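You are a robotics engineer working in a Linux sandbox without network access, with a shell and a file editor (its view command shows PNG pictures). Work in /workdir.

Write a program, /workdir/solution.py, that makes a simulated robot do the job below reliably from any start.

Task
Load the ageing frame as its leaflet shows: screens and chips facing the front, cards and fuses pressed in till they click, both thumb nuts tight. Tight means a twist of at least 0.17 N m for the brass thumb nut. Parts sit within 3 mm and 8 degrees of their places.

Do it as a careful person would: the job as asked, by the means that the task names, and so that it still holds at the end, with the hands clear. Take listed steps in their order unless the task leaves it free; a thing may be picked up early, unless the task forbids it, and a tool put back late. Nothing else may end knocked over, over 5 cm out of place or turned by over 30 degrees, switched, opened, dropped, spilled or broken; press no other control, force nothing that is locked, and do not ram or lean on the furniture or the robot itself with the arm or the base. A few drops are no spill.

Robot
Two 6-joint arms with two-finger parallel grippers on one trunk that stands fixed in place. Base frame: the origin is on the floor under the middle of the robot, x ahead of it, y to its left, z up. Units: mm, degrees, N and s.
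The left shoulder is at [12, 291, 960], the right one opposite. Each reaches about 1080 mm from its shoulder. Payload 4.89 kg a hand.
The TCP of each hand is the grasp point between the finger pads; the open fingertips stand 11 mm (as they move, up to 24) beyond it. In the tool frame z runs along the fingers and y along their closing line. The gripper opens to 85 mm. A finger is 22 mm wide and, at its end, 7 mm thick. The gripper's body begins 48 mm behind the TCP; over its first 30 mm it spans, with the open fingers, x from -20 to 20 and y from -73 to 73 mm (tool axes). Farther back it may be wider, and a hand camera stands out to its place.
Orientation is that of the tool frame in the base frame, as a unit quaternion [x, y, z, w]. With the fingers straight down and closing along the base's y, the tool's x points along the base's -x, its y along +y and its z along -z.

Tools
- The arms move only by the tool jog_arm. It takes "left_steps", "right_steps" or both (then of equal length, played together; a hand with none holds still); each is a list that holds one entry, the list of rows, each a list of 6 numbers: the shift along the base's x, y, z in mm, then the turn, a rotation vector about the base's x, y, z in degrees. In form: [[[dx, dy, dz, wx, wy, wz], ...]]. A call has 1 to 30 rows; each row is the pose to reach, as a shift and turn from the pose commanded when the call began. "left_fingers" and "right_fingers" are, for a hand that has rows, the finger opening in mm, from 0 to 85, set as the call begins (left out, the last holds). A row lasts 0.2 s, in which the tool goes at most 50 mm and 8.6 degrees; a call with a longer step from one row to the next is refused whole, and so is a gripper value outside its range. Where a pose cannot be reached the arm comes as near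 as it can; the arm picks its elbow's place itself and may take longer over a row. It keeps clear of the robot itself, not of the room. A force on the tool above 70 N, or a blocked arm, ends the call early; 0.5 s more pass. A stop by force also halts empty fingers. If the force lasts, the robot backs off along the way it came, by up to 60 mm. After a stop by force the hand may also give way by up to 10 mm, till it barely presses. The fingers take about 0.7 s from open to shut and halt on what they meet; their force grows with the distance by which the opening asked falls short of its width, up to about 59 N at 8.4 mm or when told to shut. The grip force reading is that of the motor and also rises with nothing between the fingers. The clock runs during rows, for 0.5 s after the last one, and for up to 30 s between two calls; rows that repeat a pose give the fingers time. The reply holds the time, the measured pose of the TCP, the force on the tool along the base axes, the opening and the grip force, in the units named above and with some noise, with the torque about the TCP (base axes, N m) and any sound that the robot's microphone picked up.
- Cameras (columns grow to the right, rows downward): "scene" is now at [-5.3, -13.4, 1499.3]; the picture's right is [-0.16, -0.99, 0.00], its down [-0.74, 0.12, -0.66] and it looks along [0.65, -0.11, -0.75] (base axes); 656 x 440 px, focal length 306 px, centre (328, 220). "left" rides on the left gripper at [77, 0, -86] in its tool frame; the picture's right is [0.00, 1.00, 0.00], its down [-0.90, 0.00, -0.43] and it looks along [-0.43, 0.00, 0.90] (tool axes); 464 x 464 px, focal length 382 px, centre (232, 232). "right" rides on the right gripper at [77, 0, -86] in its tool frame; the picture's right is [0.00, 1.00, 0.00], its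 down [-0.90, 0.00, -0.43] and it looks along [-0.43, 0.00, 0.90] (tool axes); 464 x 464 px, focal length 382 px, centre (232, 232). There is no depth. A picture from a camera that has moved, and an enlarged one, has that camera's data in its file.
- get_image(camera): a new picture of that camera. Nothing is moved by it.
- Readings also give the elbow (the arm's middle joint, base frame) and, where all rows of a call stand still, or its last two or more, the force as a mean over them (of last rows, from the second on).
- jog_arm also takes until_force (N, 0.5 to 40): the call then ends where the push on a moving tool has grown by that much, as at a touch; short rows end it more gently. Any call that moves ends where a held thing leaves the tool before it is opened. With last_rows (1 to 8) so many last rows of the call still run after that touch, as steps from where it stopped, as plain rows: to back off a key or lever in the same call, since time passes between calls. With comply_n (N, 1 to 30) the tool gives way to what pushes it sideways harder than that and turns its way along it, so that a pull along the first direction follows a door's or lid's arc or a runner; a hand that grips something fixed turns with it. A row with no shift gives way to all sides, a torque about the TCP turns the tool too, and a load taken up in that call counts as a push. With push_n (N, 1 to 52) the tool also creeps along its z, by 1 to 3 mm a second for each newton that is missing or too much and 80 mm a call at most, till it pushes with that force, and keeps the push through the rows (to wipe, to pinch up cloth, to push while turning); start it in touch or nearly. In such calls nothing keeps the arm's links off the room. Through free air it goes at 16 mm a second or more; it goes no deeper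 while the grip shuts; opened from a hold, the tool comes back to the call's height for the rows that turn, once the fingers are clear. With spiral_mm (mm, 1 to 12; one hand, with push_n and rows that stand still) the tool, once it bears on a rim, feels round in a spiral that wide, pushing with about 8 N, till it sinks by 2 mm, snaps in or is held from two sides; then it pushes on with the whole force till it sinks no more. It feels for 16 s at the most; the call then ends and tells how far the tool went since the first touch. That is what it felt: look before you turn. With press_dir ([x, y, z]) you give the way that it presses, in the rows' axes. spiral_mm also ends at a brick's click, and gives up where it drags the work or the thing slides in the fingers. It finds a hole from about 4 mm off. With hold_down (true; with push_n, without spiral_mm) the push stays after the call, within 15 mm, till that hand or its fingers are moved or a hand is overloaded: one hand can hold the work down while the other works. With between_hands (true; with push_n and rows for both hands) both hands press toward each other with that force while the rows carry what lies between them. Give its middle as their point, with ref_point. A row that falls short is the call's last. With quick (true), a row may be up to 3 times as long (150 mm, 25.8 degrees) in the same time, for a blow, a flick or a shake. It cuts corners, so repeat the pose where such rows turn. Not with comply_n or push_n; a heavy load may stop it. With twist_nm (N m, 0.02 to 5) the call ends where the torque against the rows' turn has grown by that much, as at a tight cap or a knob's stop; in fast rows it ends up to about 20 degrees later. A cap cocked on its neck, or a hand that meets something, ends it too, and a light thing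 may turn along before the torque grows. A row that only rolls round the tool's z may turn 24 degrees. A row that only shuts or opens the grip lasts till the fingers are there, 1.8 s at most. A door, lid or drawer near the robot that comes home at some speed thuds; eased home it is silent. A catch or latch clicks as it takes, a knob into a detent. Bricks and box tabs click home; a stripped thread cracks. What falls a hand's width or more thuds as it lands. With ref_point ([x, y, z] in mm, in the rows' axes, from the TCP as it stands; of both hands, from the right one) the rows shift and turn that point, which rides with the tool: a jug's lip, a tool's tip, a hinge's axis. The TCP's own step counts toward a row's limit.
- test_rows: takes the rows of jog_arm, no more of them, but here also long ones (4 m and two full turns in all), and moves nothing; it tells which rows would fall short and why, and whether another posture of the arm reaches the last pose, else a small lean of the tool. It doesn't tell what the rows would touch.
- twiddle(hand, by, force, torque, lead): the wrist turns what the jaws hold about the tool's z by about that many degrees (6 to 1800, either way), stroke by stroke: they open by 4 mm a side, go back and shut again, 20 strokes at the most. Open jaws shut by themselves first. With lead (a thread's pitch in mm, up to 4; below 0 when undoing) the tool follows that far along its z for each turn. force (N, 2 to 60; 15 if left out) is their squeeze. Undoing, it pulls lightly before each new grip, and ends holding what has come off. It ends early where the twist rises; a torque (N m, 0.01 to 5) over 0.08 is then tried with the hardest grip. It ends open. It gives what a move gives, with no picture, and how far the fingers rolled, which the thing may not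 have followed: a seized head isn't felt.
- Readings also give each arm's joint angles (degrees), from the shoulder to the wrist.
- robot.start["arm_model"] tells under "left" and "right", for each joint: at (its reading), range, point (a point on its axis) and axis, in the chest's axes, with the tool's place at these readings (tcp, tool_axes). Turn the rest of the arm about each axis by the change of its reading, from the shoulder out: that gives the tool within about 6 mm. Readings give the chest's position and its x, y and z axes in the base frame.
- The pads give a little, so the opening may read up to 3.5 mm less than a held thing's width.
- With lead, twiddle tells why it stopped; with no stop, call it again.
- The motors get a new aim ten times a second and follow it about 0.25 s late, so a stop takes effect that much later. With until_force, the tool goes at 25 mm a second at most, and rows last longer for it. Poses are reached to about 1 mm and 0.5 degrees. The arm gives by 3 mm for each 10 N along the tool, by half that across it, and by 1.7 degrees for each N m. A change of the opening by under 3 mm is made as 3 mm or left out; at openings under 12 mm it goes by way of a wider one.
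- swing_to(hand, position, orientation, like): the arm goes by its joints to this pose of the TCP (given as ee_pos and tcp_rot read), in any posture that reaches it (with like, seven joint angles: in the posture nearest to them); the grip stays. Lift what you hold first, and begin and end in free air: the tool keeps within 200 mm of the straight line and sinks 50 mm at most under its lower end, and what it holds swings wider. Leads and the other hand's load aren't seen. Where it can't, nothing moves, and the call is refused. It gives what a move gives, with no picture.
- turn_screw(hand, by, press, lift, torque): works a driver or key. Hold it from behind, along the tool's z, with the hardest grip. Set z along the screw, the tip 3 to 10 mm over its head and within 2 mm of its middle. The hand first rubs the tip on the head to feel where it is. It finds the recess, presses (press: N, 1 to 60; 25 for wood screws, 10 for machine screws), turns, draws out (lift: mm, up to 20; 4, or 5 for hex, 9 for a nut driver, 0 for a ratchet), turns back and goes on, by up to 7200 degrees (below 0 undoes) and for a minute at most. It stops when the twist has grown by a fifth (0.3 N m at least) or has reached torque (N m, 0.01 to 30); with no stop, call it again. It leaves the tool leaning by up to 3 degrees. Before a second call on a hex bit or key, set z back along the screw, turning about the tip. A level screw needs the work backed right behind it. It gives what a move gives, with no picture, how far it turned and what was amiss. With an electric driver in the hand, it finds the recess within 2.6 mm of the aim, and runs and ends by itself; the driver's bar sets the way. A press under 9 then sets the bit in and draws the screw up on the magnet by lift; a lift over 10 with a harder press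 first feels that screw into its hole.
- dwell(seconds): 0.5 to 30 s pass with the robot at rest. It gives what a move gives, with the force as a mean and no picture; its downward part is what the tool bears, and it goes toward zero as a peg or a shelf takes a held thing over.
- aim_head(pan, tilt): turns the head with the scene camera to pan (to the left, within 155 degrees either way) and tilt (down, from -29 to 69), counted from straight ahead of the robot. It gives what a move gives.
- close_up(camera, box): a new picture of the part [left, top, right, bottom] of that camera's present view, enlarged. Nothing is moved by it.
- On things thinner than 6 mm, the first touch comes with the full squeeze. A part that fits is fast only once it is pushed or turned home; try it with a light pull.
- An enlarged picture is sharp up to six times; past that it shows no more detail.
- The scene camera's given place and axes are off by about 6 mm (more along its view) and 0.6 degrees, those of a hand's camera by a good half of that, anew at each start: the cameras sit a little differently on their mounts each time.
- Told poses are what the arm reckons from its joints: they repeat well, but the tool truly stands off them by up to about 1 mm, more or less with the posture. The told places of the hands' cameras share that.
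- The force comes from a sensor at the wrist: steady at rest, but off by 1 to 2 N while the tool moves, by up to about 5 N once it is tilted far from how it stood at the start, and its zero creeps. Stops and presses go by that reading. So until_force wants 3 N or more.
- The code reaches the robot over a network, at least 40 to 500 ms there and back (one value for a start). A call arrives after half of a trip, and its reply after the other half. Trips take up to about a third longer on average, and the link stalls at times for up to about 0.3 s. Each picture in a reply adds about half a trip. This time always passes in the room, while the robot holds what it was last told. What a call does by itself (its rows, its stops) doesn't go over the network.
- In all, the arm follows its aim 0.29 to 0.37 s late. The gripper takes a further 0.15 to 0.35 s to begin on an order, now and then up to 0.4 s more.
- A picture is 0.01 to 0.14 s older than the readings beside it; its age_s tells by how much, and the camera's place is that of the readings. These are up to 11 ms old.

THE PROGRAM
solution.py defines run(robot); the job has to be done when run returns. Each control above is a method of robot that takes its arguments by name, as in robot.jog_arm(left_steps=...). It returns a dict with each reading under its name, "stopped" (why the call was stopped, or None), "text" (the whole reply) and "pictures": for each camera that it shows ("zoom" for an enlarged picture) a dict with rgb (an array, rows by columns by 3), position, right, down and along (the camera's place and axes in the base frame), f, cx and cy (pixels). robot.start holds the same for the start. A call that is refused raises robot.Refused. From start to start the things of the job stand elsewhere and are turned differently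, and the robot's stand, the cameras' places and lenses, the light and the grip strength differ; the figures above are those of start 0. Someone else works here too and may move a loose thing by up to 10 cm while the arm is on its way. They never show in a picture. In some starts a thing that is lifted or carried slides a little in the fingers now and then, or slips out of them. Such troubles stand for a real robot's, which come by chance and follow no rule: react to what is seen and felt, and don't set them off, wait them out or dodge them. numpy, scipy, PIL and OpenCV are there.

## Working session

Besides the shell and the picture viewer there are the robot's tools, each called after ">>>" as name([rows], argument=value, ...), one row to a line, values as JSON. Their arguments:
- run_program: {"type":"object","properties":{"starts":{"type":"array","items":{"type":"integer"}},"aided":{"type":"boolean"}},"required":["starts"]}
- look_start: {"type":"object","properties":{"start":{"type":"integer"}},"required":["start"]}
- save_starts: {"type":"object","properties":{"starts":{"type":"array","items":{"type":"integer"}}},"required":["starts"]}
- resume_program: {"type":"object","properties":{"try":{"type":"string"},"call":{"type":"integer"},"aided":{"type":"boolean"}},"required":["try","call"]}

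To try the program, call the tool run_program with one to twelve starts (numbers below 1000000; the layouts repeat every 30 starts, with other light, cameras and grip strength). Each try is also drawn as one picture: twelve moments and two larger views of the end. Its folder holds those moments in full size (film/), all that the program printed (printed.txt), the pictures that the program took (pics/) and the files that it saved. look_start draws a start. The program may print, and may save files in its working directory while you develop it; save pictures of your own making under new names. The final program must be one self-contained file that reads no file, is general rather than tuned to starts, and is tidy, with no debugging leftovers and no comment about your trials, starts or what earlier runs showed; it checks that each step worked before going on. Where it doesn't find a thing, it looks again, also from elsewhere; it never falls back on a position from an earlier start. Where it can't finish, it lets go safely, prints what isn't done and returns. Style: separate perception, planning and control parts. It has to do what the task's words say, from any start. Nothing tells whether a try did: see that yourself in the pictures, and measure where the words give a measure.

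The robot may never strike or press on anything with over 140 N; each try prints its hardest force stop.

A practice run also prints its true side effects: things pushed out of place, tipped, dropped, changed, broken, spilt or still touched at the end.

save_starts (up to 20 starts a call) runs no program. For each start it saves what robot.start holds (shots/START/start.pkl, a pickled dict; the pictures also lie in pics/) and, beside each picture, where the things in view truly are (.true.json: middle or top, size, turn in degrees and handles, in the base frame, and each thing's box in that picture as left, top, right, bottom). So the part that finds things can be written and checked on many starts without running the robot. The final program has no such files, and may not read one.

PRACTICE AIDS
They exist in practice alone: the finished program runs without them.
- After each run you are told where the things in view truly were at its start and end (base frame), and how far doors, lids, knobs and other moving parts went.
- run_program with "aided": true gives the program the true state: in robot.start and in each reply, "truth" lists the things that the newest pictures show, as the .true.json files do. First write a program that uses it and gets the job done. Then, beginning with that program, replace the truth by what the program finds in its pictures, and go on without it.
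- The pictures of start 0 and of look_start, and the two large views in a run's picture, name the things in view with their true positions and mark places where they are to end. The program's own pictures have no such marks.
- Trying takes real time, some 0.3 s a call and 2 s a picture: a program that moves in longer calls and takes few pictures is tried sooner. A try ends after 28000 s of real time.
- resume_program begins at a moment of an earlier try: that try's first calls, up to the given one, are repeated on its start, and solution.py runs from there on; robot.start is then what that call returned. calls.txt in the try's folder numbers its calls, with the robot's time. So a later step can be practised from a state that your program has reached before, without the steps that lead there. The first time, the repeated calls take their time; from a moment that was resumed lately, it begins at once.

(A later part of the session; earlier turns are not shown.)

```bash
cd /workdir && sed -n 1,400p solution.py
```

```text
"""Loads the ageing frame as its leaflet shows: cards, fuses, clamp bar, thumb nuts, cradles, displays.

Parts of this file: geometry, the kit's dimensions, perception, planning, control, and the job's steps.
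Units are mm, degrees and N. A pose is a 4 x 4 matrix.
"""
import itertools
import re

import cv2
import numpy as np
from scipy import ndimage
from scipy.spatial import KDTree
from scipy.spatial.transform import Rotation

# ======================================================================================================
# Geometry
# ======================================================================================================

X, Y, Z = np.eye(3)


def turn(rotvec):
    """Pose that turns by a rotation vector."""
    result = np.eye(4)
    result[:3, :3] = Rotation.from_rotvec(np.radians(rotvec)).as_matrix()
    return result


def shift(x=0.0, y=0.0, z=0.0):
    result = np.eye(4)
    result[:3, 3] = x, y, z
    return result


def placed(position, yaw=0.0):
    """Upright pose at a position."""
    return shift(*position) @ turn(Z * yaw)


def nudge(six):
    """Pose from a shift and a rotation vector."""
    return shift(*six[:3]) @ turn(six[3:6])


def inverse(pose):
    result = np.eye(4)
    result[:3, :3] = pose[:3, :3].T
    result[:3, 3] = -pose[:3, :3].T @ pose[:3, 3]
    return result


def carry(pose, points):
    return np.asarray(points, float) @ pose[:3, :3].T + pose[:3, 3]


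def rotvec_of(pose):
    return np.degrees(Rotation.from_matrix(pose[:3, :3]).as_rotvec())


def step_between(start, end):
    """Shift and rotation vector, in the base's axes, that lead from one pose to another."""
    return np.r_[end[:3, 3] - start[:3, 3], rotvec_of(end @ inverse(start))]


def stepped(pose, step):
    """The pose after a shift and a turn about its own origin, both in the base's axes."""
    result = turn(step[3:6]) @ pose
    result[:3, 3] = pose[:3, 3] + step[:3]
    return result


def yaw_of(pose):
    return float(np.degrees(np.arctan2(pose[1, 0], pose[0, 0])))


def tilt_of(pose):
    return float(np.degrees(np.arccos(np.clip(pose[2, 2], -1, 1))))


def wrapped(angle, period=360.0):
    return (angle + period / 2) % period - period / 2


def length(vector):
    return float(np.linalg.norm(vector))


def box(xs, ys, zs):
    return np.array(list(itertools.product(xs, ys, zs)), float)


def block(x, y, size_x, size_y, zs):
    return box((x - size_x / 2, x + size_x / 2), (y - size_y / 2, y + size_y / 2), zs)


def cylinder(x, y, radius, zs, corners=24):
    angles = np.arange(corners) * 2 * np.pi / corners
    return np.array([(x + radius * np.cos(a), y + radius * np.sin(a), z) for z in zs for a in angles])


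def chamfered(solid, size):
    """A box with its edges cut off, which stands in for rounded ones."""
    inward = size * np.sign(solid.mean(0) - solid)
    return np.concatenate([solid + inward * (1 - axis) for axis in (X, Y, Z)])


def inset(solid, size):
    """A box with each face set in by a size, or as far as it goes."""
    (middle,), (axes,), (half,) = box_frames([solid])
    return middle + box(*np.maximum(half - size, 0.1)[:, None] * (-1, 1)) @ axes


def carried(pose, solids):
    return [carry(pose, solid) for solid in solids]


def strut(start, end, radius):
    """Box round a round link between two points."""
    along = (end - start) / length(end - start)
    side = np.cross(along, Z if abs(along[2]) < 0.9 else X)
    side /= length(side)
    axes = np.array([along, side, np.cross(along, side)])
    return start + box((-radius, length(end - start) + radius), (-radius, radius), (-radius, radius)) @ axes


def box_frames(solids):
    """Middles, axes and half sizes of boxes that are given by their corners."""
    corners = np.array(solids)
    edges = corners[:, [4, 2, 1]] - corners[:, :1]
    sizes = np.linalg.norm(edges, axis=2)
    return corners.mean(1), edges / sizes[..., None], sizes / 2


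def buried(points, solids):
    """Whether points lie deep in one of the bulky boxes, such as the bench or the frame."""
    inside = np.zeros(points.shape[:-1], bool)
    for middle, axes, half in zip(*box_frames(solids)):
        if half.min() > 12:
            inside |= np.all(np.abs((points - middle) @ axes.T) < half - 2.5, -1)
    return inside


def clearance(first, second, enough=30.0):
    """Smallest gap between two sets of boxes, by their separating axes; below 0 where they overlap."""
    if not len(first) or not len(second):
        return enough
    first, second = np.array(first), np.array(second)
    apart = np.maximum(first.min(1)[:, None] - second.max(1), second.min(1) - first.max(1)[:, None])
    a, b = np.nonzero(apart.max(2) < enough)
    if not len(a):
        return enough
    (middle_a, axes_a, half_a), (middle_b, axes_b, half_b) = box_frames(first[a]), box_frames(second[b])
    crossed = np.cross(axes_a[:, :, None], axes_b[:, None]).reshape(-1, 9, 3)
    sizes = np.linalg.norm(crossed, axis=2, keepdims=True)
    axes = np.concatenate([axes_a, axes_b, np.where(sizes > 0.05, crossed / np.maximum(sizes, 0.05), Z)], 1)
    gaps = np.abs(axes @ (middle_a - middle_b)[..., None])
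    for box_axes, half in ((axes_a, half_a), (axes_b, half_b)):
        gaps -= np.abs(axes @ box_axes.transpose(0, 2, 1)) @ half[..., None]
    return float(min(gaps.max(1).min(), enough))


def first_hits(eye, rays, solids, grown=0.0):
    """How far along each ray, as a multiple of it, the first of the boxes stands."""
    hits = np.full(len(rays), np.inf)
    for middle, axes, half in zip(*box_frames(solids)) if len(solids) else ():
        origin, heading = axes @ (eye - middle), rays @ axes.T + 1e-9
        first, second = (-half - grown - origin) / heading, (half + grown - origin) / heading
        near, far = np.minimum(first, second).max(1), np.maximum(first, second).min(1)
        hits = np.where((near < far) & (near > 0), np.minimum(hits, near), hits)
    return hits


def blocked(eye, points, solids, grown=0.0):
    """Which of the points are hidden from an eye by one of the boxes."""
    return first_hits(eye, points - eye, solids, grown) < 1 - 1.5 / np.linalg.norm(points - eye, axis=1)


def filling(solid, counts=(6, 3, 3)):
    """Points spread through a solid's bounds, clear of its faces."""
    low, high = solid.min(0), solid.max(0)
    return box(*[low[k] + (high[k] - low[k]) * (np.arange(counts[k]) + 1) / (counts[k] + 1) for k in range(3)])


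def lattice(solid):
    """Points about a mm apart that fill a solid's bounds, up to its faces."""
    return box(*(np.linspace(low, high, int(high - low) + 2) for low, high in zip(solid.min(0), solid.max(0))))


def skin(solids, count):
    """About so many points on the outside of the solids' bounds, with their outward normals times their areas."""
    bounds = [(solid.min(0), np.ptp(solid, axis=0)) for solid in solids]
    spacing = np.sqrt(sum(2 * size @ np.roll(size, 1) for _, size in bounds) / count)
    points, areas = [], []
    for (low, size), axis, side in itertools.product(bounds, range(3), (0, 1)):
        counts = np.maximum(np.round(size / spacing), 1)
        marks = [[side] if k == axis else (np.arange(counts[k]) + 0.5) / counts[k] for k in range(3)]
        face, normal = low + size * box(*marks), np.eye(3)[axis] * (2 * side - 1)
        area = np.prod(np.delete(size / counts, axis))
        for point in face if area > 0.1 * spacing ** 2 else ():
            if not any(np.all(np.abs(point + 0.1 * normal - other - span / 2) < span / 2) for other, span in bounds):
                points.append(point)
                areas.append(normal * area)
    return np.array(points), np.array(areas)


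# ======================================================================================================
# The kit and the gripper
# ======================================================================================================
# A part's origin is the middle of its underside as it stands in the frame: x to the right, y to the back.
# The frame's origin is the middle of its top face.

BENCH_HEIGHT = 740.0
FRAME_HEIGHT = 28.0
FRAME_HALF = (146.0, 93.0)
CARD_ROW, FUSE_ROW = 63.3, 23.2
PATTERN_COLUMN = -87.75
CHANNEL_COLUMNS = (-31.8, 12.2, 56.2, 100.2)
SOCKET_HEIGHT = 7.0
STUD_COLUMNS = (-133.0, 133.0)
STUD_SHOULDER, STUD_TOP, THREAD_PITCH = 42.0, 61.0, 1.0
CRADLE_PLACES = ((68.0, -21.0), (-68.0, -21.0), (68.0, -69.0), (-68.0, -69.0))
PEG_OFFSET, PEG_HEIGHT = 54.0, 8.0
CRADLE_SLOT_X, CRADLE_SLOT_FLOOR, CRADLE_TOP = -8.0, 6.0, 16.0
RACK_FLOOR = 4.0

SOCKETS = ([block(PATTERN_COLUMN, CARD_ROW, 59.6, 9.0, (0, SOCKET_HEIGHT))]
           + [block(x, CARD_ROW, 41.4, 9.0, (0, SOCKET_HEIGHT)) for x in CHANNEL_COLUMNS]
           + [block(x, FUSE_ROW, 24.0, 11.5, (0, SOCKET_HEIGHT)) for x in CHANNEL_COLUMNS])
STUDS = ([block(x, CARD_ROW, 12, 12, (0, STUD_SHOULDER)) for x in STUD_COLUMNS]
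         + [block(x, CARD_ROW, 6, 6, (0, STUD_TOP)) for x in STUD_COLUMNS])
PEGS = [block(x + side * PEG_OFFSET, y, 6, 6, (0, PEG_HEIGHT)) for x, y in CRADLE_PLACES for side in (-1, 1)]
FRAME_BODY = block(0, 0, 2 * FRAME_HALF[0], 2 * FRAME_HALF[1], (-FRAME_HEIGHT, 0))

FUSE_HOLDERS, FUSE_IN_HOLDER = (-51.0, -17.0, 17.0, 51.0), 4.7
FUSE_RACK_TOP = block(0, 0, 29.4, 139.4, (RACK_FLOOR - 0.5, RACK_FLOOR))
FUSE_RACK_HOLDERS = [block(0, y, 24, 11.5, (0, 11.7)) for y in FUSE_HOLDERS]
FUSE_RACK_SCREWS = [cylinder(0, y, 3.6, (RACK_FLOOR, RACK_FLOOR + 1), 10) for y in (-64, 64)]
FUSE_RACK = ([block(0, 0, 30, 140, (0, RACK_FLOOR))] + FUSE_RACK_HOLDERS
             + [block(0, y, 6, 6, (0, RACK_FLOOR + 1.5)) for y in (-64, 64)])
LEAFLET_WIDTH, LEAFLET_LEAN = 420.0, 28.0
LEAFLET = [carry(turn(X * -LEAFLET_LEAN), block(0, 17, LEAFLET_WIDTH + 8, 40, (0, 305))),
           block(0, 100, LEAFLET_WIDTH + 8, 200, (0, 3))]


class Kind:
    """A kind of part.

    coloured holds its solids in the cue's colour, of which the first few (badge) show nothing else; plain holds
    its other solids. front and back hold light and dark patches on those faces. Turned half round its twin axis,
    it looks nearly the same.
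    """

    def __init__(self, name, cue, count, coloured, plain=(), badge=None, bulk=None, period=360.0, twin_axis=None,
                 front=None, back=None):
        self.name, self.cue, self.count, self.period = name, cue, count, period
        self.coloured, self.plain, self.front, self.back = list(coloured), list(plain), front or {}, back or {}
        self.badge = self.coloured[:badge]
        self.bulk = bulk or self.coloured + self.plain
        self.spots = np.concatenate([filling(solid) for solid in self.badge])
        self.middle = (self.spots.min(0) + self.spots.max(0)) / 2
        self.height = float(np.concatenate(self.bulk)[:, 2].max())
        self.twin = None if twin_axis is None else shift(*self.middle) @ turn(180 * twin_axis) @ shift(*-self.middle)
        self.skins = ({cue: skin(self.coloured, 50), "dark": skin(self.plain[:1], 80)} if front
                      else {cue: skin(self.coloured, 110)})
        points, areas = self.skins[cue]
        self.centre = np.average(points, axis=0, weights=np.linalg.norm(areas, axis=1))
        self.size = float(np.sqrt(np.linalg.norm(areas, axis=1).sum() / 2))
        self.span = float(np.linalg.norm(np.concatenate(self.bulk) - self.centre, axis=1).max())

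    def lying(self, on_front):
        """Its pose when it lies on its front or its back, round the origin."""
        attitude = turn(X * (90.0 if on_front else -90.0))
        points = carry(attitude, np.concatenate(self.bulk))
        return shift(*-(points.min(0) + points.max(0))[:2] / 2, -points[:, 2].min()) @ attitude

    def model(self, eye):
        """What an eye at this point of the part's frame can make out, by cue."""
        patches = {} if abs(eye[1]) < 0.2 * length(eye) else self.front if eye[1] < 0 else self.back
        return {self.cue: self.coloured, **patches}


def card_kind(name, cue, count, width):
    """A card has a thick head; its board shows its colour above the contacts and to either side of them."""
    head = block(0, 0, width, 7.8, (33.8, 44))
    board = [block(0, 0, width, 1.8, (7, 34.5))]
    board += [block(side * (width / 2 - 1), 0, 2, 1.8, (0, 8)) for side in (-1, 1)]
    return Kind(name, cue, count, [chamfered(head, 0.7)] + board, badge=1, period=180.0, twin_axis=Z,
                bulk=[head, block(0, 0, width, 1.8, (0, 34))])


PATTERN_CARD = card_kind("blue pattern card", "blue", 1, 52.0)
DRIVER_CARD = card_kind("green driver card", "green", 4, 34.0)
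CARD_CHIP = block(0, 0, 11, 1.8, (15, 25))
FUSE_BODY = block(0, 0, 19, 5.2, (6.9, 19.1))
FUSE_BLADES = [block(x, 0, 5.2, 0.8, (0, 6.9)) for x in (-4.6, 4.6)]
FUSE = Kind("fuse", "purple", 4, [chamfered(FUSE_BODY, 0.45)], FUSE_BLADES, bulk=[FUSE_BODY] + FUSE_BLADES,
            period=180.0, twin_axis=Y)
BAR = Kind("clamp bar", "red", 1, [block(0, 0, 286, 16, (0, 8))], period=180.0, twin_axis=X)
NUT = Kind("thumb nut", "brass", 2, [cylinder(0, 0, 11.9, (4, 14), 14)], bulk=[block(0, 0, 22, 22, (0, 14))],
           period=360.0 / 14, twin_axis=X)
CRADLE = Kind("cradle", "brown", 4, [block(0, 0, 122, 20, (0, 5)), box((-46, 30), (-10, 10), (4, CRADLE_TOP))],
              [box((33, 47), (-10, -2.5), (5, 52))], twin_axis=Z)
GLASS, PULL_TAB = block(0, 0, 65.6, 2.3, (0, 48.5)), box((-32.8, -20.7), (-1.3, -1.1), (48, 60))
FLEX_TAIL = box((32.8, 50.5), (-1, 1), (14, 43))
DISPLAY = Kind("display", "red", 4, [PULL_TAB], [GLASS, FLEX_TAIL], bulk=[GLASS, PULL_TAB, FLEX_TAIL],
               front={"dark": [box((-33, 32.4), (-1.2, -1.1), (0.7, 48))]},
               back={"dark": [box((-32.5, 32.3), (1.1, 1.2), (0.4, 48.2))],
                     "light": [box((-18.6, -8.4), (1.1, 1.2), (21.8, 32)), box((6.4, 32.3), (1.1, 1.2), (21.5, 45.5))]})
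KINDS = (PATTERN_CARD, DRIVER_CARD, FUSE, BAR, NUT, CRADLE, DISPLAY)
CARDS = (PATTERN_CARD, DRIVER_CARD)
DISPLAY_ON_SIDE = shift(30, 0, 32.8) @ turn(Y * -90.0)

# The piece of rack that a card or a display stands in, in the part's frame.
HOLDERS = {PATTERN_CARD: [block(0, 0, 64, 36, (-RACK_FLOOR, 0)), block(0, 0, 60, 9, (0, 8))],
           DRIVER_CARD: [block(0, 0, 64, 36, (-RACK_FLOOR, 0)), block(0, 0, 42, 9, (0, 8))],
           DISPLAY: [block(0, 0, 80, 34, (-RACK_FLOOR, 0)), block(0, 0, 76, 10, (0, 10))]}
HOLDER_DEPTHS = {PATTERN_CARD: 8.0, DRIVER_CARD: 8.0, DISPLAY: 10.0, FUSE: 6.6}


class Seat:
    """A part's place in the frame. entry is how far above it the part first meets its socket or pin."""

    def __init__(self, name, kind, place, entry):
        self.name, self.kind, self.place, self.entry = name, kind, shift(*place), entry
        self.clicks = kind is FUSE or kind in CARDS
        self.thing, self.moves, self.mishaps = None, 0, 0

    def poses(self, frame):
        spins = {FUSE: (0, 180), BAR: (0, 180), NUT: range(0, 360, 45)}.get(self.kind, (0,))
        return [frame @ self.place @ turn(Z * spin) for spin in spins]


def leaflet_steps():
    """The seats, in the leaflet's order."""
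    channels = list(enumerate(CHANNEL_COLUMNS, 1))
    places = list(enumerate(CRADLE_PLACES, 1))
    return ([Seat("pattern card", PATTERN_CARD, (PATTERN_COLUMN, CARD_ROW, 0), SOCKET_HEIGHT)]
            + [Seat(f"driver card {k}", DRIVER_CARD, (x, CARD_ROW, 0), SOCKET_HEIGHT) for k, x in channels]
            + [Seat(f"fuse {k}", FUSE, (x, FUSE_ROW, 0.4), SOCKET_HEIGHT - 0.4) for k, x in channels]
            + [Seat("clamp bar", BAR, (0, CARD_ROW, 44.5), 16.0)]
            + [Seat(f"thumb nut {k}", NUT, (x, CARD_ROW, 53.0), 10.0) for k, x in enumerate(STUD_COLUMNS, 1)]
            + [Seat(f"cradle {k}", CRADLE, (x, y, 0), PEG_HEIGHT) for k, (x, y) in places]
            + [Seat(f"display {k}", DISPLAY, (x + CRADLE_SLOT_X, y, CRADLE_SLOT_FLOOR), CRADLE_TOP - CRADLE_SLOT_FLOOR)
               for k, (x, y) in places])


FINGERS_DOWN = turn(Y * 180.0)
WIDE_OPEN = 85.0


def tip_reach(opening):
    """How far the fingertips stand beyond the TCP."""
    return float(np.interp(opening, (0, 20, 30, 40, 50, 60, 72, 85), (24, 24, 23.4, 22.5, 21.1, 19, 15.7, 11)))


def finger_solids(opening):
    tip, inner = tip_reach(opening), opening / 2
    return [box((-half, half), (side * (inner + near), side * (inner + far)), (tip - back, tip - front))
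            for side in (-1, 1)
            for half, near, far, front, back in ((11, 0, 7.5, 0, 38), (7.5, 7, 14, 5, 40), (14, 0, 31, 38, 56))]


def hand_solids(opening):
    """Boxes round the fingers, their links, the gripper's body, its camera and the wrist, in the tool's frame."""
    tip = tip_reach(opening)
    links = min(opening / 2 + 46, 76)
    return finger_solids(opening) + [
        block(0, 0, 39, 2 * links, (tip - 74, tip - 54)), block(0, 0, 39, 2 * max(links, 66), (-100, tip - 74)),
        block(0, 0, 78, 78, (-200, -82)), block(0, 0, 100, 100, (-300, -200)),
        box((-58, -30), (-20, 20), (-108, -68)), box((36, 102), (-15, 15), (-125, -82))]


# ======================================================================================================
# Perception
# ======================================================================================================

HUES = {"red": (0.0, 11.0), "brown": (21.0, 9.5), "brass": (41.0, 9.0),
        "green": (134.0, 30.0), "blue": (-138.0, 22.0), "purple": (-85.0, 26.0)}
EDGE_STEP = 0.15


def white_balanced(rgb):
    """Scales the colour channels so that the greyish parts of the picture are grey."""
    pixels = rgb[::4, ::4].reshape(-1, 3)
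    level, gain = pixels.mean(1), np.ones(3, np.float32)
    for limit in (0.25, 0.12):
        greyish = (np.ptp(pixels * gain, axis=1) < limit * (level + 10)) & (level > 40) & (level < 235)
        if greyish.sum() > 100:
            gain = pixels[greyish].mean() / pixels[greyish].mean(0)
    return rgb * gain


def cue_image(rgb, name):
    """Picture that is high on things of one colour, or on light or dark things."""
    if name in ("light", "dark"):
        return np.log(rgb.mean(2) + 10) * (1 if name == "light" else -1)
    red, green, blue = np.moveaxis(rgb, 2, 0)
    a, b = red - (green + blue) / 2, 0.866 * (green - blue)
    hue, width = HUES[name]
    strength = np.clip((np.hypot(a, b) / (rgb.max(2) + 12) - 0.06) / 0.28, 0, 1)
```

```bash
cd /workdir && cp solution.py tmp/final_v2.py
```

```text
(no output)
```

>>> run_program(starts=[206,207,183,195,201,208,214,220,253,332,428,564])

```text
start 206: the program ran to its end; ended at 1482 s after 563 calls; force stops 0; side effects: none; picture: runs/042_start206/film.png
truly, at the start (base frame, mm): brown module cradle middle [549.0, 50.0, 766.0], turned -62.0 degrees; burn-in display middle [458.0, -85.0, 774.0], turned -45.0 degrees; brown module cradle middle [595.0, 90.0, 766.0], turned -49.0 degrees; burn-in display middle [482.0, -61.0, 774.0], turned -45.0 degrees; brown module cradle middle [635.0, 126.0, 766.0], turned -42.0 degrees; burn-in display middle [506.0, -37.0, 774.0], turned -45.0 degrees; brown module cradle middle [684.0, 169.0, 766.0], turned -57.0 degrees; burn-in display middle [530.0, -13.0, 774.0], turned -45.0 degrees; red clamp bar middle [814.0, -70.0, 744.0], turned -45.0 degrees; purple blade fuse middle [830.0, -400.0, 743.0], turned 43.0 degrees; green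 driver card middle [883.0, -288.0, 766.0], turned -45.0 degrees; purple blade fuse middle [787.0, -366.0, 755.0], turned -45.0 degrees; green driver card middle [907.0, -264.0, 766.0], turned -45.0 degrees; purple blade fuse middle [811.0, -342.0, 755.0], turned -45.0 degrees; green driver card middle [955.0, -216.0, 766.0], turned -45.0 degrees; purple blade fuse middle [835.0, -318.0, 755.0], turned -45.0 degrees
truly, at the end (base frame, mm): brown module cradle middle [623.0, -151.0, 794.0], turned -45.0 degrees; burn-in display middle [753.0, -213.0, 804.0], turned -45.0 degrees; brown module cradle middle [657.0, -117.0, 794.0], turned -45.0 degrees; burn-in display middle [657.0, -117.0, 804.0], turned -45.0 degrees; brown module cradle middle [753.0, -213.0, 794.0], turned -45.0 degrees; burn-in display middle [719.0, -248.0, 804.0], turned -45.0 degrees; brown module cradle middle [719.0, -247.0, 794.0], turned -45.0 degrees; burn-in display middle [622.0, -152.0, 804.0], turned -45.0 degrees; red clamp bar middle [764.0, -105.0, 817.0], turned -45.0 degrees; purple blade fuse middle [807.0, -205.0, 779.0], turned 135.0 degrees; green driver card middle [773.0, -114.0, 790.0], turned -45.0 degrees; purple blade fuse middle [714.0, -111.0, 779.0], turned -45.0 degrees; green driver card middle [742.0, -83.0, 790.0], turned -45.0 degrees; purple blade fuse middle [745.0, -143.0, 779.0], turned -45.0 degrees; green driver card middle [804.0, -145.0, 790.0], turned -45.0 degrees; purple blade fuse middle [776.0, -174.0, 779.0], turned -45.0 degrees
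The frame is loaded.

start 207: the program ran to its end; ended at 4642 s after 1850 calls; force stops 0; side effects: none; picture: runs/042_start207/film.png
truly, at the start (base frame, mm): brown module cradle middle [402.0, -22.0, 766.0], turned -47.0 degrees; burn-in display middle [317.0, -155.0, 774.0], turned -45.0 degrees; brown module cradle middle [464.0, -7.0, 766.0], turned -44.0 degrees; burn-in display middle [341.0, -131.0, 774.0], turned -45.0 degrees; brown module cradle middle [494.0, 35.0, 766.0], turned -51.0 degrees; burn-in display middle [365.0, -107.0, 774.0], turned -45.0 degrees; brown module cradle middle [542.0, 83.0, 766.0], turned -37.0 degrees; burn-in display middle [389.0, -83.0, 774.0], turned -45.0 degrees; red clamp bar middle [664.0, -131.0, 744.0], turned -43.0 degrees; purple blade fuse middle [622.0, -460.0, 755.0], turned -45.0 degrees; green driver card middle [742.0, -359.0, 766.0], turned -45.0 degrees; purple blade fuse middle [572.0, -417.0, 743.0], turned 94.0 degrees; green driver card middle [766.0, -335.0, 766.0], turned -45.0 degrees; purple blade fuse middle [670.0, -412.0, 755.0], turned -45.0 degrees; green driver card middle [814.0, -286.0, 766.0], turned -45.0 degrees; purple blade fuse middle [694.0, -388.0, 755.0], turned -45.0 degrees
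truly, at the end (base frame, mm): brown module cradle middle [485.0, -219.0, 795.0], turned 135.0 degrees; burn-in display middle [515.0, -188.0, 804.0], turned -45.0 degrees; brown module cradle middle [515.0, -187.0, 794.0], turned -45.0 degrees; burn-in display middle [612.0, -285.0, 804.0], turned -45.0 degrees; brown module cradle middle [578.0, -317.0, 794.0], turned -44.0 degrees; burn-in display middle [388.0, -84.0, 774.0], turned -45.0 degrees; brown module cradle middle [611.0, -284.0, 794.0], turned -45.0 degrees; burn-in display middle [578.0, -318.0, 804.0], turned -44.0 degrees; red clamp bar middle [622.0, -176.0, 817.0], turned -45.0 degrees; purple blade fuse middle [572.0, -182.0, 779.0], turned -45.0 degrees; green driver card middle [663.0, -216.0, 790.0], turned -45.0 degrees; purple blade fuse middle [666.0, -275.0, 779.0], turned 135.0 degrees; green driver card middle [600.0, -153.0, 790.0], turned -45.0 degrees; purple blade fuse middle [603.0, -213.0, 779.0], turned -45.0 degrees; green driver card middle [631.0, -185.0, 790.0], turned -45.0 degrees; purple blade fuse middle [634.0, -244.0, 779.0], turned -45.0 degrees
cradle 1: it slipped out of the fingers
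display 2: it slipped out of the fingers
display 3: it doesn't lie as it was last seen
display 4: it doesn't lie as it was last seen
display 4: it didn't go in
display 4: it didn't go in
display 4: it didn't go in
display 4: it didn't go in
display 4: it didn't go in
display 4: it didn't go in
display 4: it didn't go in
display 4: it didn't go in
display 4: it didn't go in
display 4: it slipped out of the fingers
Stopped: the arm keeps running into something
Not done: display 4

start 183: the program ran to its end; ended at 1594 s after 657 calls; force stops 0; side effects: none; picture: runs/042_start183/film.png
truly, at the start (base frame, mm): brown module cradle middle [531.0, 3.0, 766.0], turned 135.0 degrees; burn-in display middle [423.0, -120.0, 774.0], turned -45.0 degrees; brown module cradle middle [576.0, 42.0, 766.0], turned 138.0 degrees; burn-in display middle [447.0, -96.0, 774.0], turned -45.0 degrees; brown module cradle middle [395.0, -37.0, 766.0], turned 36.0 degrees; burn-in display middle [471.0, -72.0, 774.0], turned -45.0 degrees; brown module cradle middle [610.0, 126.0, 766.0], turned -58.0 degrees; burn-in display middle [495.0, -48.0, 774.0], turned -45.0 degrees; red clamp bar middle [773.0, -39.0, 744.0], turned 139.0 degrees; purple blade fuse middle [728.0, -425.0, 755.0], turned -45.0 degrees; green driver card middle [848.0, -323.0, 766.0], turned -45.0 degrees; purple blade fuse middle [784.0, -460.0, 743.0], turned 64.0 degrees; green driver card middle [872.0, -299.0, 766.0], turned -45.0 degrees; purple blade fuse middle [781.0, -402.0, 745.0], turned 169.0 degrees; green driver card middle [920.0, -251.0, 766.0], turned -45.0 degrees; purple blade fuse middle [800.0, -353.0, 755.0], turned -45.0 degrees
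truly, at the end (base frame, mm): brown module cradle middle [684.0, -282.0, 794.0], turned -45.0 degrees; burn-in display middle [718.0, -249.0, 804.0], turned -45.0 degrees; brown module cradle middle [621.0, -152.0, 794.0], turned -45.0 degrees; burn-in display middle [622.0, -152.0, 804.0], turned -45.0 degrees; brown module cradle middle [588.0, -186.0, 794.0], turned -45.0 degrees; burn-in display middle [588.0, -186.0, 804.0], turned -45.0 degrees; brown module cradle middle [718.0, -248.0, 794.0], turned -45.0 degrees; burn-in display middle [684.0, -283.0, 804.0], turned -45.0 degrees; red clamp bar middle [729.0, -140.0, 817.0], turned 135.0 degrees; purple blade fuse middle [678.0, -147.0, 779.0], turned -45.0 degrees; green driver card middle [706.0, -118.0, 790.0], turned -45.0 degrees; purple blade fuse middle [741.0, -209.0, 779.0], turned 135.0 degrees; green driver card middle [769.0, -180.0, 790.0], turned -45.0 degrees; purple blade fuse middle [771.0, -240.0, 779.0], turned 135.0 degrees; green driver card middle [738.0, -149.0, 790.0], turned -45.0 degrees; purple blade fuse middle [709.0, -178.0, 779.0], turned -45.0 degrees
display 3: it slipped out of the fingers
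The frame is loaded.

start 195: the program ran to its end; ended at 1442 s after 560 calls; force stops 0; side effects: none; picture: runs/042_start195/film.png
truly, at the start (base frame, mm): brown module cradle middle [512.0, 31.0, 766.0], turned -44.0 degrees; burn-in display middle [387.0, -85.0, 774.0], turned -45.0 degrees; brown module cradle middle [530.0, 75.0, 766.0], turned -46.0 degrees; burn-in display middle [411.0, -61.0, 774.0], turned -45.0 degrees; brown module cradle middle [559.0, 135.0, 766.0], turned -42.0 degrees; burn-in display middle [436.0, -37.0, 774.0], turned -45.0 degrees; brown module cradle middle [652.0, 257.0, 766.0], turned 77.0 degrees; burn-in display middle [460.0, -13.0, 774.0], turned -45.0 degrees; red clamp bar middle [792.0, -44.0, 744.0], turned -48.0 degrees; purple blade fuse middle [692.0, -390.0, 755.0], turned -45.0 degrees; green driver card middle [812.0, -288.0, 766.0], turned -45.0 degrees; purple blade fuse middle [716.0, -366.0, 755.0], turned -45.0 degrees; green driver card middle [836.0, -264.0, 766.0], turned -45.0 degrees; purple blade fuse middle [732.0, -321.0, 745.0], turned -98.0 degrees; green driver card middle [885.0, -216.0, 766.0], turned -45.0 degrees; purple blade fuse middle [764.0, -317.0, 755.0], turned -45.0 degrees
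truly, at the end (base frame, mm): brown module cradle middle [552.0, -150.0, 794.0], turned -45.0 degrees; burn-in display middle [683.0, -213.0, 804.0], turned -45.0 degrees; brown module cradle middle [648.0, -247.0, 794.0], turned -45.0 degrees; burn-in display middle [586.0, -117.0, 804.0], turned -45.0 degrees; brown module cradle middle [586.0, -117.0, 794.0], turned -45.0 degrees; burn-in display middle [649.0, -247.0, 804.0], turned -45.0 degrees; brown module cradle middle [682.0, -213.0, 794.0], turned -45.0 degrees; burn-in display middle [552.0, -151.0, 804.0], turned -45.0 degrees; red clamp bar middle [694.0, -105.0, 817.0], turned -45.0 degrees; purple blade fuse middle [643.0, -111.0, 779.0], turned -45.0 degrees; green driver card middle [702.0, -114.0, 790.0], turned -45.0 degrees; purple blade fuse middle [674.0, -142.0, 779.0], turned -45.0 degrees; green driver card middle [671.0, -83.0, 790.0], turned -45.0 degrees; purple blade fuse middle [736.0, -205.0, 779.0], turned 135.0 degrees; green driver card middle [733.0, -145.0, 790.0], turned -45.0 degrees; purple blade fuse middle [705.0, -173.0, 779.0], turned -45.0 degrees
fuse 3: it slipped out of the fingers
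The frame is loaded.

start 201: the program ran to its end; ended at 2290 s after 905 calls; force stops 0; side effects: none; picture: runs/042_start201/film.png
truly, at the start (base frame, mm): brown module cradle middle [638.0, 51.0, 766.0], turned -47.0 degrees; burn-in display middle [529.0, -85.0, 774.0], turned -45.0 degrees; brown module cradle middle [679.0, 82.0, 766.0], turned -46.0 degrees; burn-in display middle [553.0, -61.0, 774.0], turned -45.0 degrees; brown module cradle middle [720.0, 107.0, 766.0], turned -42.0 degrees; burn-in display middle [577.0, -37.0, 774.0], turned -45.0 degrees; brown module cradle middle [742.0, 146.0, 766.0], turned -47.0 degrees; burn-in display middle [601.0, -13.0, 774.0], turned -45.0 degrees; red clamp bar middle [896.0, -61.0, 744.0], turned -48.0 degrees; purple blade fuse middle [834.0, -390.0, 755.0], turned -45.0 degrees; green driver card middle [954.0, -288.0, 766.0], turned -45.0 degrees; purple blade fuse middle [858.0, -366.0, 755.0], turned -45.0 degrees; green driver card middle [978.0, -264.0, 766.0], turned -45.0 degrees; purple blade fuse middle [882.0, -342.0, 755.0], turned -45.0 degrees; green driver card middle [1026.0, -216.0, 766.0], turned -45.0 degrees; purple blade fuse middle [906.0, -318.0, 755.0], turned -45.0 degrees
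truly, at the end (base frame, mm): brown module cradle middle [789.0, -247.0, 794.0], turned -45.0 degrees; burn-in display middle [824.0, -213.0, 804.0], turned -45.0 degrees; brown module cradle middle [727.0, -116.0, 794.0], turned -45.0 degrees; burn-in display middle [728.0, -117.0, 804.0], turned -45.0 degrees; brown module cradle middle [823.0, -213.0, 794.0], turned -45.0 degrees; burn-in display middle [790.0, -247.0, 804.0], turned -45.0 degrees; brown module cradle middle [693.0, -150.0, 794.0], turned -45.0 degrees; burn-in display middle [694.0, -151.0, 804.0], turned -45.0 degrees; red clamp bar middle [835.0, -105.0, 817.0], turned -45.0 degrees; purple blade fuse middle [784.0, -111.0, 779.0], turned -45.0 degrees; green driver card middle [812.0, -83.0, 790.0], turned -45.0 degrees; purple blade fuse middle [815.0, -142.0, 779.0], turned -45.0 degrees; green driver card middle [844.0, -114.0, 790.0], turned -45.0 degrees; purple blade fuse middle [847.0, -174.0, 779.0], turned -45.0 degrees; green driver card middle [875.0, -145.0, 790.0], turned -45.0 degrees; purple blade fuse middle [878.0, -205.0, 779.0], turned -45.0 degrees
driver card 4: it didn't go in
driver card 4: it doesn't lie as it was last seen
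driver card 4: it doesn't lie as it was last seen
driver card 4: it doesn't lie as it was last seen
driver card 4: it doesn't lie as it was last seen
driver card 4: it doesn't lie as it was last seen
thumb nut 2: the fingers didn't get hold of it
The frame is loaded.

start 208: the program ran to its end; ended at 1361 s after 533 calls; force stops 0; side effects: none; picture: runs/042_start208/film.png
truly, at the start (base frame, mm): brown module cradle middle [464.0, -54.0, 766.0], turned -177.0 degrees; burn-in display middle [317.0, -156.0, 774.0], turned -45.0 degrees; brown module cradle middle [426.0, -289.0, 766.0], turned -26.0 degrees; burn-in display middle [341.0, -132.0, 774.0], turned -45.0 degrees; brown module cradle middle [502.0, 41.0, 766.0], turned -49.0 degrees; burn-in display middle [365.0, -107.0, 774.0], turned -45.0 degrees; brown module cradle middle [551.0, 127.0, 766.0], turned -47.0 degrees; burn-in display middle [389.0, -83.0, 774.0], turned -45.0 degrees; red clamp bar middle [698.0, -123.0, 744.0], turned -41.0 degrees; purple blade fuse middle [621.0, -460.0, 755.0], turned -45.0 degrees; green driver card middle [742.0, -359.0, 766.0], turned -45.0 degrees; purple blade fuse middle [645.0, -436.0, 755.0], turned -45.0 degrees; green driver card middle [766.0, -335.0, 766.0], turned -45.0 degrees; purple blade fuse middle [670.0, -412.0, 755.0], turned -45.0 degrees; green driver card middle [814.0, -287.0, 766.0], turned -45.0 degrees; purple blade fuse middle [694.0, -388.0, 755.0], turned -45.0 degrees
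truly, at the end (base frame, mm): brown module cradle middle [482.0, -221.0, 794.0], turned -45.0 degrees; burn-in display middle [515.0, -187.0, 804.0], turned -45.0 degrees; brown module cradle middle [612.0, -283.0, 794.0], turned -45.0 degrees; burn-in display middle [613.0, -284.0, 804.0], turned -45.0 degrees; brown module cradle middle [515.0, -187.0, 794.0], turned -45.0 degrees; burn-in display middle [578.0, -318.0, 804.0], turned -45.0 degrees; brown module cradle middle [577.0, -317.0, 794.0], turned -45.0 degrees; burn-in display middle [483.0, -222.0, 804.0], turned -45.0 degrees; red clamp bar middle [624.0, -177.0, 817.0], turned -45.0 degrees; purple blade fuse middle [572.0, -182.0, 779.0], turned -45.0 degrees; green driver card middle [600.0, -154.0, 790.0], turned -45.0 degrees; purple blade fuse middle [603.0, -213.0, 779.0], turned -45.0 degrees; green driver card middle [631.0, -185.0, 790.0], turned -45.0 degrees; purple blade fuse middle [635.0, -244.0, 780.0], turned -45.0 degrees; green driver card middle [663.0, -216.0, 790.0], turned -45.0 degrees; purple blade fuse middle [665.0, -275.0, 779.0], turned -45.0 degrees
The frame is loaded.

start 214: the program ran to its end; ended at 1336 s after 521 calls; force stops 0; side effects: none; picture: runs/042_start214/film.png
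truly, at the start (base frame, mm): brown module cradle middle [370.0, 8.0, 766.0], turned -133.0 degrees; burn-in display middle [352.0, -120.0, 774.0], turned -45.0 degrees; brown module cradle middle [509.0, 42.0, 766.0], turned -29.0 degrees; burn-in display middle [376.0, -96.0, 774.0], turned -45.0 degrees; brown module cradle middle [632.0, -46.0, 766.0], turned -47.0 degrees; burn-in display middle [400.0, -72.0, 774.0], turned -45.0 degrees; brown module cradle middle [562.0, 156.0, 766.0], turned -2.0 degrees; burn-in display middle [424.0, -48.0, 774.0], turned -45.0 degrees; red clamp bar middle [739.0, -75.0, 744.0], turned -45.0 degrees; purple blade fuse middle [634.0, -437.0, 744.0], turned 125.0 degrees; green driver card middle [777.0, -323.0, 766.0], turned -45.0 degrees; purple blade fuse middle [681.0, -401.0, 755.0], turned -45.0 degrees; green driver card middle [801.0, -299.0, 766.0], turned -45.0 degrees; purple blade fuse middle [705.0, -377.0, 755.0], turned -45.0 degrees; green driver card middle [849.0, -251.0, 766.0], turned -45.0 degrees; purple blade fuse middle [729.0, -353.0, 755.0], turned -45.0 degrees
truly, at the end (base frame, mm): brown module cradle middle [613.0, -282.0, 794.0], turned -45.0 degrees; burn-in display middle [647.0, -249.0, 804.0], turned -45.0 degrees; brown module cradle middle [551.0, -152.0, 794.0], turned -45.0 degrees; burn-in display middle [552.0, -152.0, 804.0], turned -45.0 degrees; brown module cradle middle [517.0, -186.0, 794.0], turned -45.0 degrees; burn-in display middle [614.0, -283.0, 804.0], turned -45.0 degrees; brown module cradle middle [647.0, -248.0, 794.0], turned -45.0 degrees; burn-in display middle [517.0, -187.0, 804.0], turned -45.0 degrees; red clamp bar middle [659.0, -140.0, 817.0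], turned -45.0 degrees; purple blade fuse middle [701.0, -240.0, 779.0], turned 135.0 degrees; green driver card middle [636.0, -118.0, 790.0], turned -45.0 degrees; purple blade fuse middle [608.0, -147.0, 780.0], turned -45.0 degrees; green driver card middle [667.0, -149.0, 790.0], turned -45.0 degrees; green driver card middle [698.0, -180.0, 790.0], turned -45.0 degrees; green driver card middle [729.0, -212.0, 790.0], turned -45.0 degrees; blue pattern card middle [596.0, -79.0, 790.0], turned -45.0 degrees
The frame is loaded.

start 220: the program ran to its end; ended at 1425 s after 577 calls; force stops 0; side effects: none; picture: runs/042_start220/film.png
truly, at the start (base frame, mm): brown module cradle middle [506.0, 92.0, 766.0], turned -146.0 degrees; burn-in display middle [458.0, -85.0, 774.0], turned -45.0 degrees; brown module cradle middle [770.0, -33.0, 766.0], turned -37.0 degrees; burn-in display middle [482.0, -61.0, 774.0], turned -45.0 degrees; brown module cradle middle [647.0, 94.0, 766.0], turned -41.0 degrees; burn-in display middle [506.0, -37.0, 774.0], turned -45.0 degrees; brown module cradle middle [673.0, 151.0, 766.0], turned -36.0 degrees; burn-in display middle [530.0, -13.0, 774.0], turned -45.0 degrees; red clamp bar middle [841.0, -30.0, 744.0], turned -42.0 degrees; purple blade fuse middle [729.0, -367.0, 743.0], turned 53.0 degrees; green driver card middle [883.0, -288.0, 766.0], turned -45.0 degrees; purple blade fuse middle [762.0, -368.0, 746.0], turned -138.0 degrees; green driver card middle [907.0, -264.0, 766.0], turned -45.0 degrees; purple blade fuse middle [811.0, -342.0, 755.0], turned -45.0 degrees; green driver card middle [955.0, -216.0, 766.0], turned -45.0 degrees; purple blade fuse middle [835.0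, -318.0, 755.0], turned -45.0 degrees
truly, at the end (base frame, mm): brown module cradle middle [656.0, -117.0, 794.0], turned -45.0 degrees; burn-in display middle [753.0, -213.0, 804.0], turned -45.0 degrees; brown module cradle middle [623.0, -151.0, 794.0], turned -45.0 degrees; burn-in display middle [657.0, -117.0, 804.0], turned -45.0 degrees; brown module cradle middle [719.0, -247.0, 794.0], turned -45.0 degrees; burn-in display middle [719.0, -247.0, 804.0], turned -45.0 degrees; brown module cradle middle [752.0, -213.0, 794.0], turned -45.0 degrees; burn-in display middle [623.0, -151.0, 804.0], turned -45.0 degrees; red clamp bar middle [764.0, -105.0, 817.0], turned -45.0 degrees; purple blade fuse middle [776.0, -174.0, 779.0], turned 135.0 degrees; green driver card middle [742.0, -83.0, 790.0], turned -45.0 degrees; purple blade fuse middle [807.0, -205.0, 779.0], turned 135.0 degrees; green driver card middle [773.0, -114.0, 790.0], turned -45.0 degrees; purple blade fuse middle [713.0, -111.0, 779.0], turned -45.0 degrees; green driver card middle [804.0, -145.0, 790.0], turned -45.0 degrees; purple blade fuse middle [745.0, -143.0, 779.0], turned -45.0 degrees
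fuse 4: the grip doesn't suit
The frame is loaded.

start 253: the program ran to its end; ended at 1439 s after 575 calls; force stops 0; side effects: none; picture: runs/042_start253/film.png
truly, at the start (base frame, mm): brown module cradle middle [547.0, 47.0, 766.0], turned -37.0 degrees; burn-in display middle [458.0, -85.0, 774.0], turned -45.0 degrees; brown module cradle middle [617.0, 111.0, 766.0], turned -76.0 degrees; burn-in display middle [482.0, -61.0, 774.0], turned -45.0 degrees; brown module cradle middle [801.0, 250.0, 766.0], turned -131.0 degrees; burn-in display middle [506.0, -37.0, 774.0], turned -45.0 degrees; brown module cradle middle [704.0, 242.0, 766.0], turned 58.0 degrees; burn-in display middle [530.0, -13.0, 774.0], turned -45.0 degrees; red clamp bar middle [825.0, -72.0, 744.0], turned -50.0 degrees; purple blade fuse middle [767.0, -370.0, 747.0], turned 133.0 degrees; green driver card middle [883.0, -288.0, 766.0], turned -45.0 degrees; purple blade fuse middle [787.0, -366.0, 755.0], turned -45.0 degrees; green driver card middle [907.0, -264.0, 766.0], turned -45.0 degrees; purple blade fuse middle [811.0, -342.0, 755.0], turned -45.0 degrees; green driver card middle [955.0, -216.0, 766.0], turned -45.0 degrees; purple blade fuse middle [835.0, -318.0, 755.0], turned -45.0 degrees
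truly, at the end (base frame, mm): brown module cradle middle [719.0, -247.0, 794.0], turned -45.0 degrees; burn-in display middle [753.0, -213.0, 804.0], turned -45.0 degrees; brown module cradle middle [753.0, -213.0, 794.0], turned -45.0 degrees; burn-in display middle [657.0, -117.0, 804.0], turned -45.0 degrees; brown module cradle middle [623.0, -151.0, 794.0], turned -45.0 degrees; burn-in display middle [720.0, -247.0, 804.0], turned -45.0 degrees; brown module cradle middle [656.0, -117.0, 794.0], turned -45.0 degrees; burn-in display middle [623.0, -151.0, 804.0], turned -45.0 degrees; red clamp bar middle [765.0, -106.0, 817.0], turned -45.0 degrees; purple blade fuse middle [807.0, -205.0, 779.0], turned 135.0 degrees; green driver card middle [742.0, -83.0, 790.0], turned -45.0 degrees; purple blade fuse middle [713.0, -111.0, 779.0], turned -45.0 degrees; green driver card middle [773.0, -114.0, 790.0], turned -45.0 degrees; purple blade fuse middle [745.0, -142.0, 779.0], turned -45.0 degrees; green driver card middle [804.0, -145.0, 790.0], turned -45.0 degrees; purple blade fuse middle [776.0, -174.0, 779.0], turned -45.0 degrees
display 3: it doesn't sit right
The frame is loaded.

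start 332: the program ran to its end; ended at 1491 s after 569 calls; force stops 0; side effects: none; picture: runs/042_start332/film.png
truly, at the start (base frame, mm): brown module cradle middle [591.0, 9.0, 766.0], turned -37.0 degrees; burn-in display middle [493.0, -120.0, 774.0], turned -45.0 degrees; brown module cradle middle [635.0, 43.0, 766.0], turned -45.0 degrees; burn-in display middle [518.0, -96.0, 774.0], turned -45.0 degrees; brown module cradle middle [713.0, 80.0, 766.0], turned 141.0 degrees; burn-in display middle [542.0, -72.0, 774.0], turned -45.0 degrees; brown module cradle middle [747.0, 198.0, 766.0], turned 179.0 degrees; burn-in display middle [566.0, -48.0, 774.0], turned -45.0 degrees; red clamp bar middle [860.0, -97.0, 744.0], turned -41.0 degrees; purple blade fuse middle [803.0, -448.0, 745.0], turned 166.0 degrees; green driver card middle [918.0, -323.0, 766.0], turned -45.0 degrees; purple blade fuse middle [822.0, -401.0, 755.0], turned -45.0 degrees; green driver card middle [942.0, -299.0, 766.0], turned -45.0 degrees; purple blade fuse middle [846.0, -377.0, 755.0], turned -45.0 degrees; green driver card middle [991.0, -251.0, 766.0], turned -45.0 degrees; purple blade fuse middle [870.0, -353.0, 755.0], turned -45.0 degrees
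truly, at the end (base frame, mm): brown module cradle middle [754.0, -282.0, 794.0], turned -45.0 degrees; burn-in display middle [789.0, -248.0, 804.0], turned -45.0 degrees; brown module cradle middle [788.0, -248.0, 794.0], turned -45.0 degrees; burn-in display middle [693.0, -153.0, 804.0], turned -45.0 degrees; brown module cradle middle [692.0, -152.0, 794.0], turned -45.0 degrees; burn-in display middle [754.0, -282.0, 804.0], turned -45.0 degrees; brown module cradle middle [658.0, -186.0, 794.0], turned -45.0 degrees; burn-in display middle [658.0, -187.0, 804.0], turned -45.0 degrees; red clamp bar middle [801.0, -141.0, 817.0], turned -45.0 degrees; purple blade fuse middle [842.0, -240.0, 779.0], turned 135.0 degrees; green driver card middle [777.0, -118.0, 790.0], turned -45.0 degrees; purple blade fuse middle [749.0, -147.0, 779.0], turned -45.0 degrees; green driver card middle [808.0, -149.0, 790.0], turned -45.0 degrees; purple blade fuse middle [780.0, -178.0, 779.0], turned -45.0 degrees; green driver card middle [839.0, -180.0, 790.0], turned -45.0 degrees; purple blade fuse middle [811.0, -209.0, 779.0], turned -45.0 degrees
driver card 4: the grip doesn't suit
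The frame is loaded.

start 428: the program ran to its end; ended at 1386 s after 543 calls; force stops 0; side effects: none; picture: runs/042_start428/film.png
truly, at the start (base frame, mm): brown module cradle middle [572.0, 109.0, 766.0], turned -36.0 degrees; burn-in display middle [458.0, -14.0, 774.0], turned -45.0 degrees; brown module cradle middle [592.0, 165.0, 766.0], turned -51.0 degrees; burn-in display middle [482.0, 10.0, 774.0], turned -45.0 degrees; brown module cradle middle [643.0, 199.0, 766.0], turned -50.0 degrees; burn-in display middle [506.0, 34.0, 774.0], turned -45.0 degrees; brown module cradle middle [732.0, 299.0, 766.0], turned 102.0 degrees; burn-in display middle [530.0, 58.0, 774.0], turned -45.0 degrees; red clamp bar middle [810.0, 15.0, 744.0], turned -42.0 degrees; purple blade fuse middle [763.0, -319.0, 755.0], turned -45.0 degrees; green driver card middle [883.0, -217.0, 766.0], turned -45.0 degrees; purple blade fuse middle [851.0, -337.0, 743.0], turned 168.0 degrees; green driver card middle [907.0, -193.0, 766.0], turned -45.0 degrees; purple blade fuse middle [811.0, -271.0, 755.0], turned -45.0 degrees; green driver card middle [955.0, -145.0, 766.0], turned -45.0 degrees; purple blade fuse middle [835.0, -247.0, 755.0], turned -45.0 degrees
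truly, at the end (base frame, mm): brown module cradle middle [719.0, -176.0, 794.0], turned -45.0 degrees; burn-in display middle [754.0, -142.0, 804.0], turned -45.0 degrees; brown module cradle middle [657.0, -46.0, 794.0], turned -45.0 degrees; burn-in display middle [657.0, -46.0, 804.0], turned -45.0 degrees; brown module cradle middle [753.0, -142.0, 794.0], turned -45.0 degrees; burn-in display middle [719.0, -177.0, 804.0], turned -45.0 degrees; brown module cradle middle [623.0, -80.0, 794.0], turned -45.0 degrees; burn-in display middle [623.0, -80.0, 804.0], turned -45.0 degrees; red clamp bar middle [765.0, -34.0, 817.0], turned -45.0 degrees; purple blade fuse middle [714.0, -41.0, 779.0], turned -45.0 degrees; green driver card middle [773.0, -43.0, 790.0], turned -45.0 degrees; purple blade fuse middle [807.0, -134.0, 779.0], turned 135.0 degrees; green driver card middle [742.0, -12.0, 790.0], turned -45.0 degrees; purple blade fuse middle [745.0, -72.0, 779.0], turned -45.0 degrees; green driver card middle [804.0, -74.0, 790.0], turned -45.0 degrees; purple blade fuse middle [776.0, -103.0, 779.0], turned -45.0 degrees
The frame is loaded.

start 564: the program ran to its end; ended at 1311 s after 524 calls; force stops 0; side effects: none; picture: runs/042_start564/film.png
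truly, at the start (base frame, mm): brown module cradle middle [500.0, 8.0, 766.0], turned -33.0 degrees; burn-in display middle [387.0, -85.0, 774.0], turned -45.0 degrees; brown module cradle middle [537.0, 72.0, 766.0], turned -46.0 degrees; burn-in display middle [411.0, -61.0, 774.0], turned -45.0 degrees; brown module cradle middle [502.0, -203.0, 766.0], turned -51.0 degrees; burn-in display middle [435.0, -37.0, 774.0], turned -45.0 degrees; brown module cradle middle [624.0, 248.0, 766.0], turned 44.0 degrees; burn-in display middle [460.0, -13.0, 774.0], turned -45.0 degrees; red clamp bar middle [658.0, 24.0, 744.0], turned 137.0 degrees; purple blade fuse middle [692.0, -390.0, 755.0], turned -45.0 degrees; green driver card middle [812.0, -288.0, 766.0], turned -45.0 degrees; purple blade fuse middle [716.0, -366.0, 755.0], turned -45.0 degrees; green driver card middle [836.0, -264.0, 766.0], turned -45.0 degrees; purple blade fuse middle [740.0, -342.0, 755.0], turned -45.0 degrees; green driver card middle [884.0, -216.0, 766.0], turned -45.0 degrees; purple blade fuse middle [764.0, -318.0, 755.0], turned -45.0 degrees
truly, at the end (base frame, mm): brown module cradle middle [552.0, -150.0, 794.0], turned -45.0 degrees; burn-in display middle [682.0, -213.0, 804.0], turned -45.0 degrees; brown module cradle middle [648.0, -247.0, 794.0], turned -45.0 degrees; burn-in display middle [587.0, -117.0, 804.0], turned -45.0 degrees; brown module cradle middle [586.0, -117.0, 794.0], turned -45.0 degrees; burn-in display middle [649.0, -247.0, 804.0], turned -45.0 degrees; brown module cradle middle [682.0, -213.0, 794.0], turned -45.0 degrees; burn-in display middle [552.0, -151.0, 804.0], turned -45.0 degrees; red clamp bar middle [694.0, -106.0, 817.0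], turned 135.0 degrees; purple blade fuse middle [643.0, -111.0, 779.0], turned -45.0 degrees; green driver card middle [671.0, -83.0, 790.0], turned -45.0 degrees; purple blade fuse middle [674.0, -142.0, 779.0], turned -45.0 degrees; green driver card middle [702.0, -114.0, 790.0], turned -45.0 degrees; purple blade fuse middle [705.0, -174.0, 779.0], turned -45.0 degrees; green driver card middle [733.0, -145.0, 790.0], turned -45.0 degrees; purple blade fuse middle [736.0, -205.0, 779.0], turned -45.0 degrees
thumb nut 1: it slipped out of the fingers
thumb nut 1: the fingers didn't get hold of it
The frame is loaded.
```

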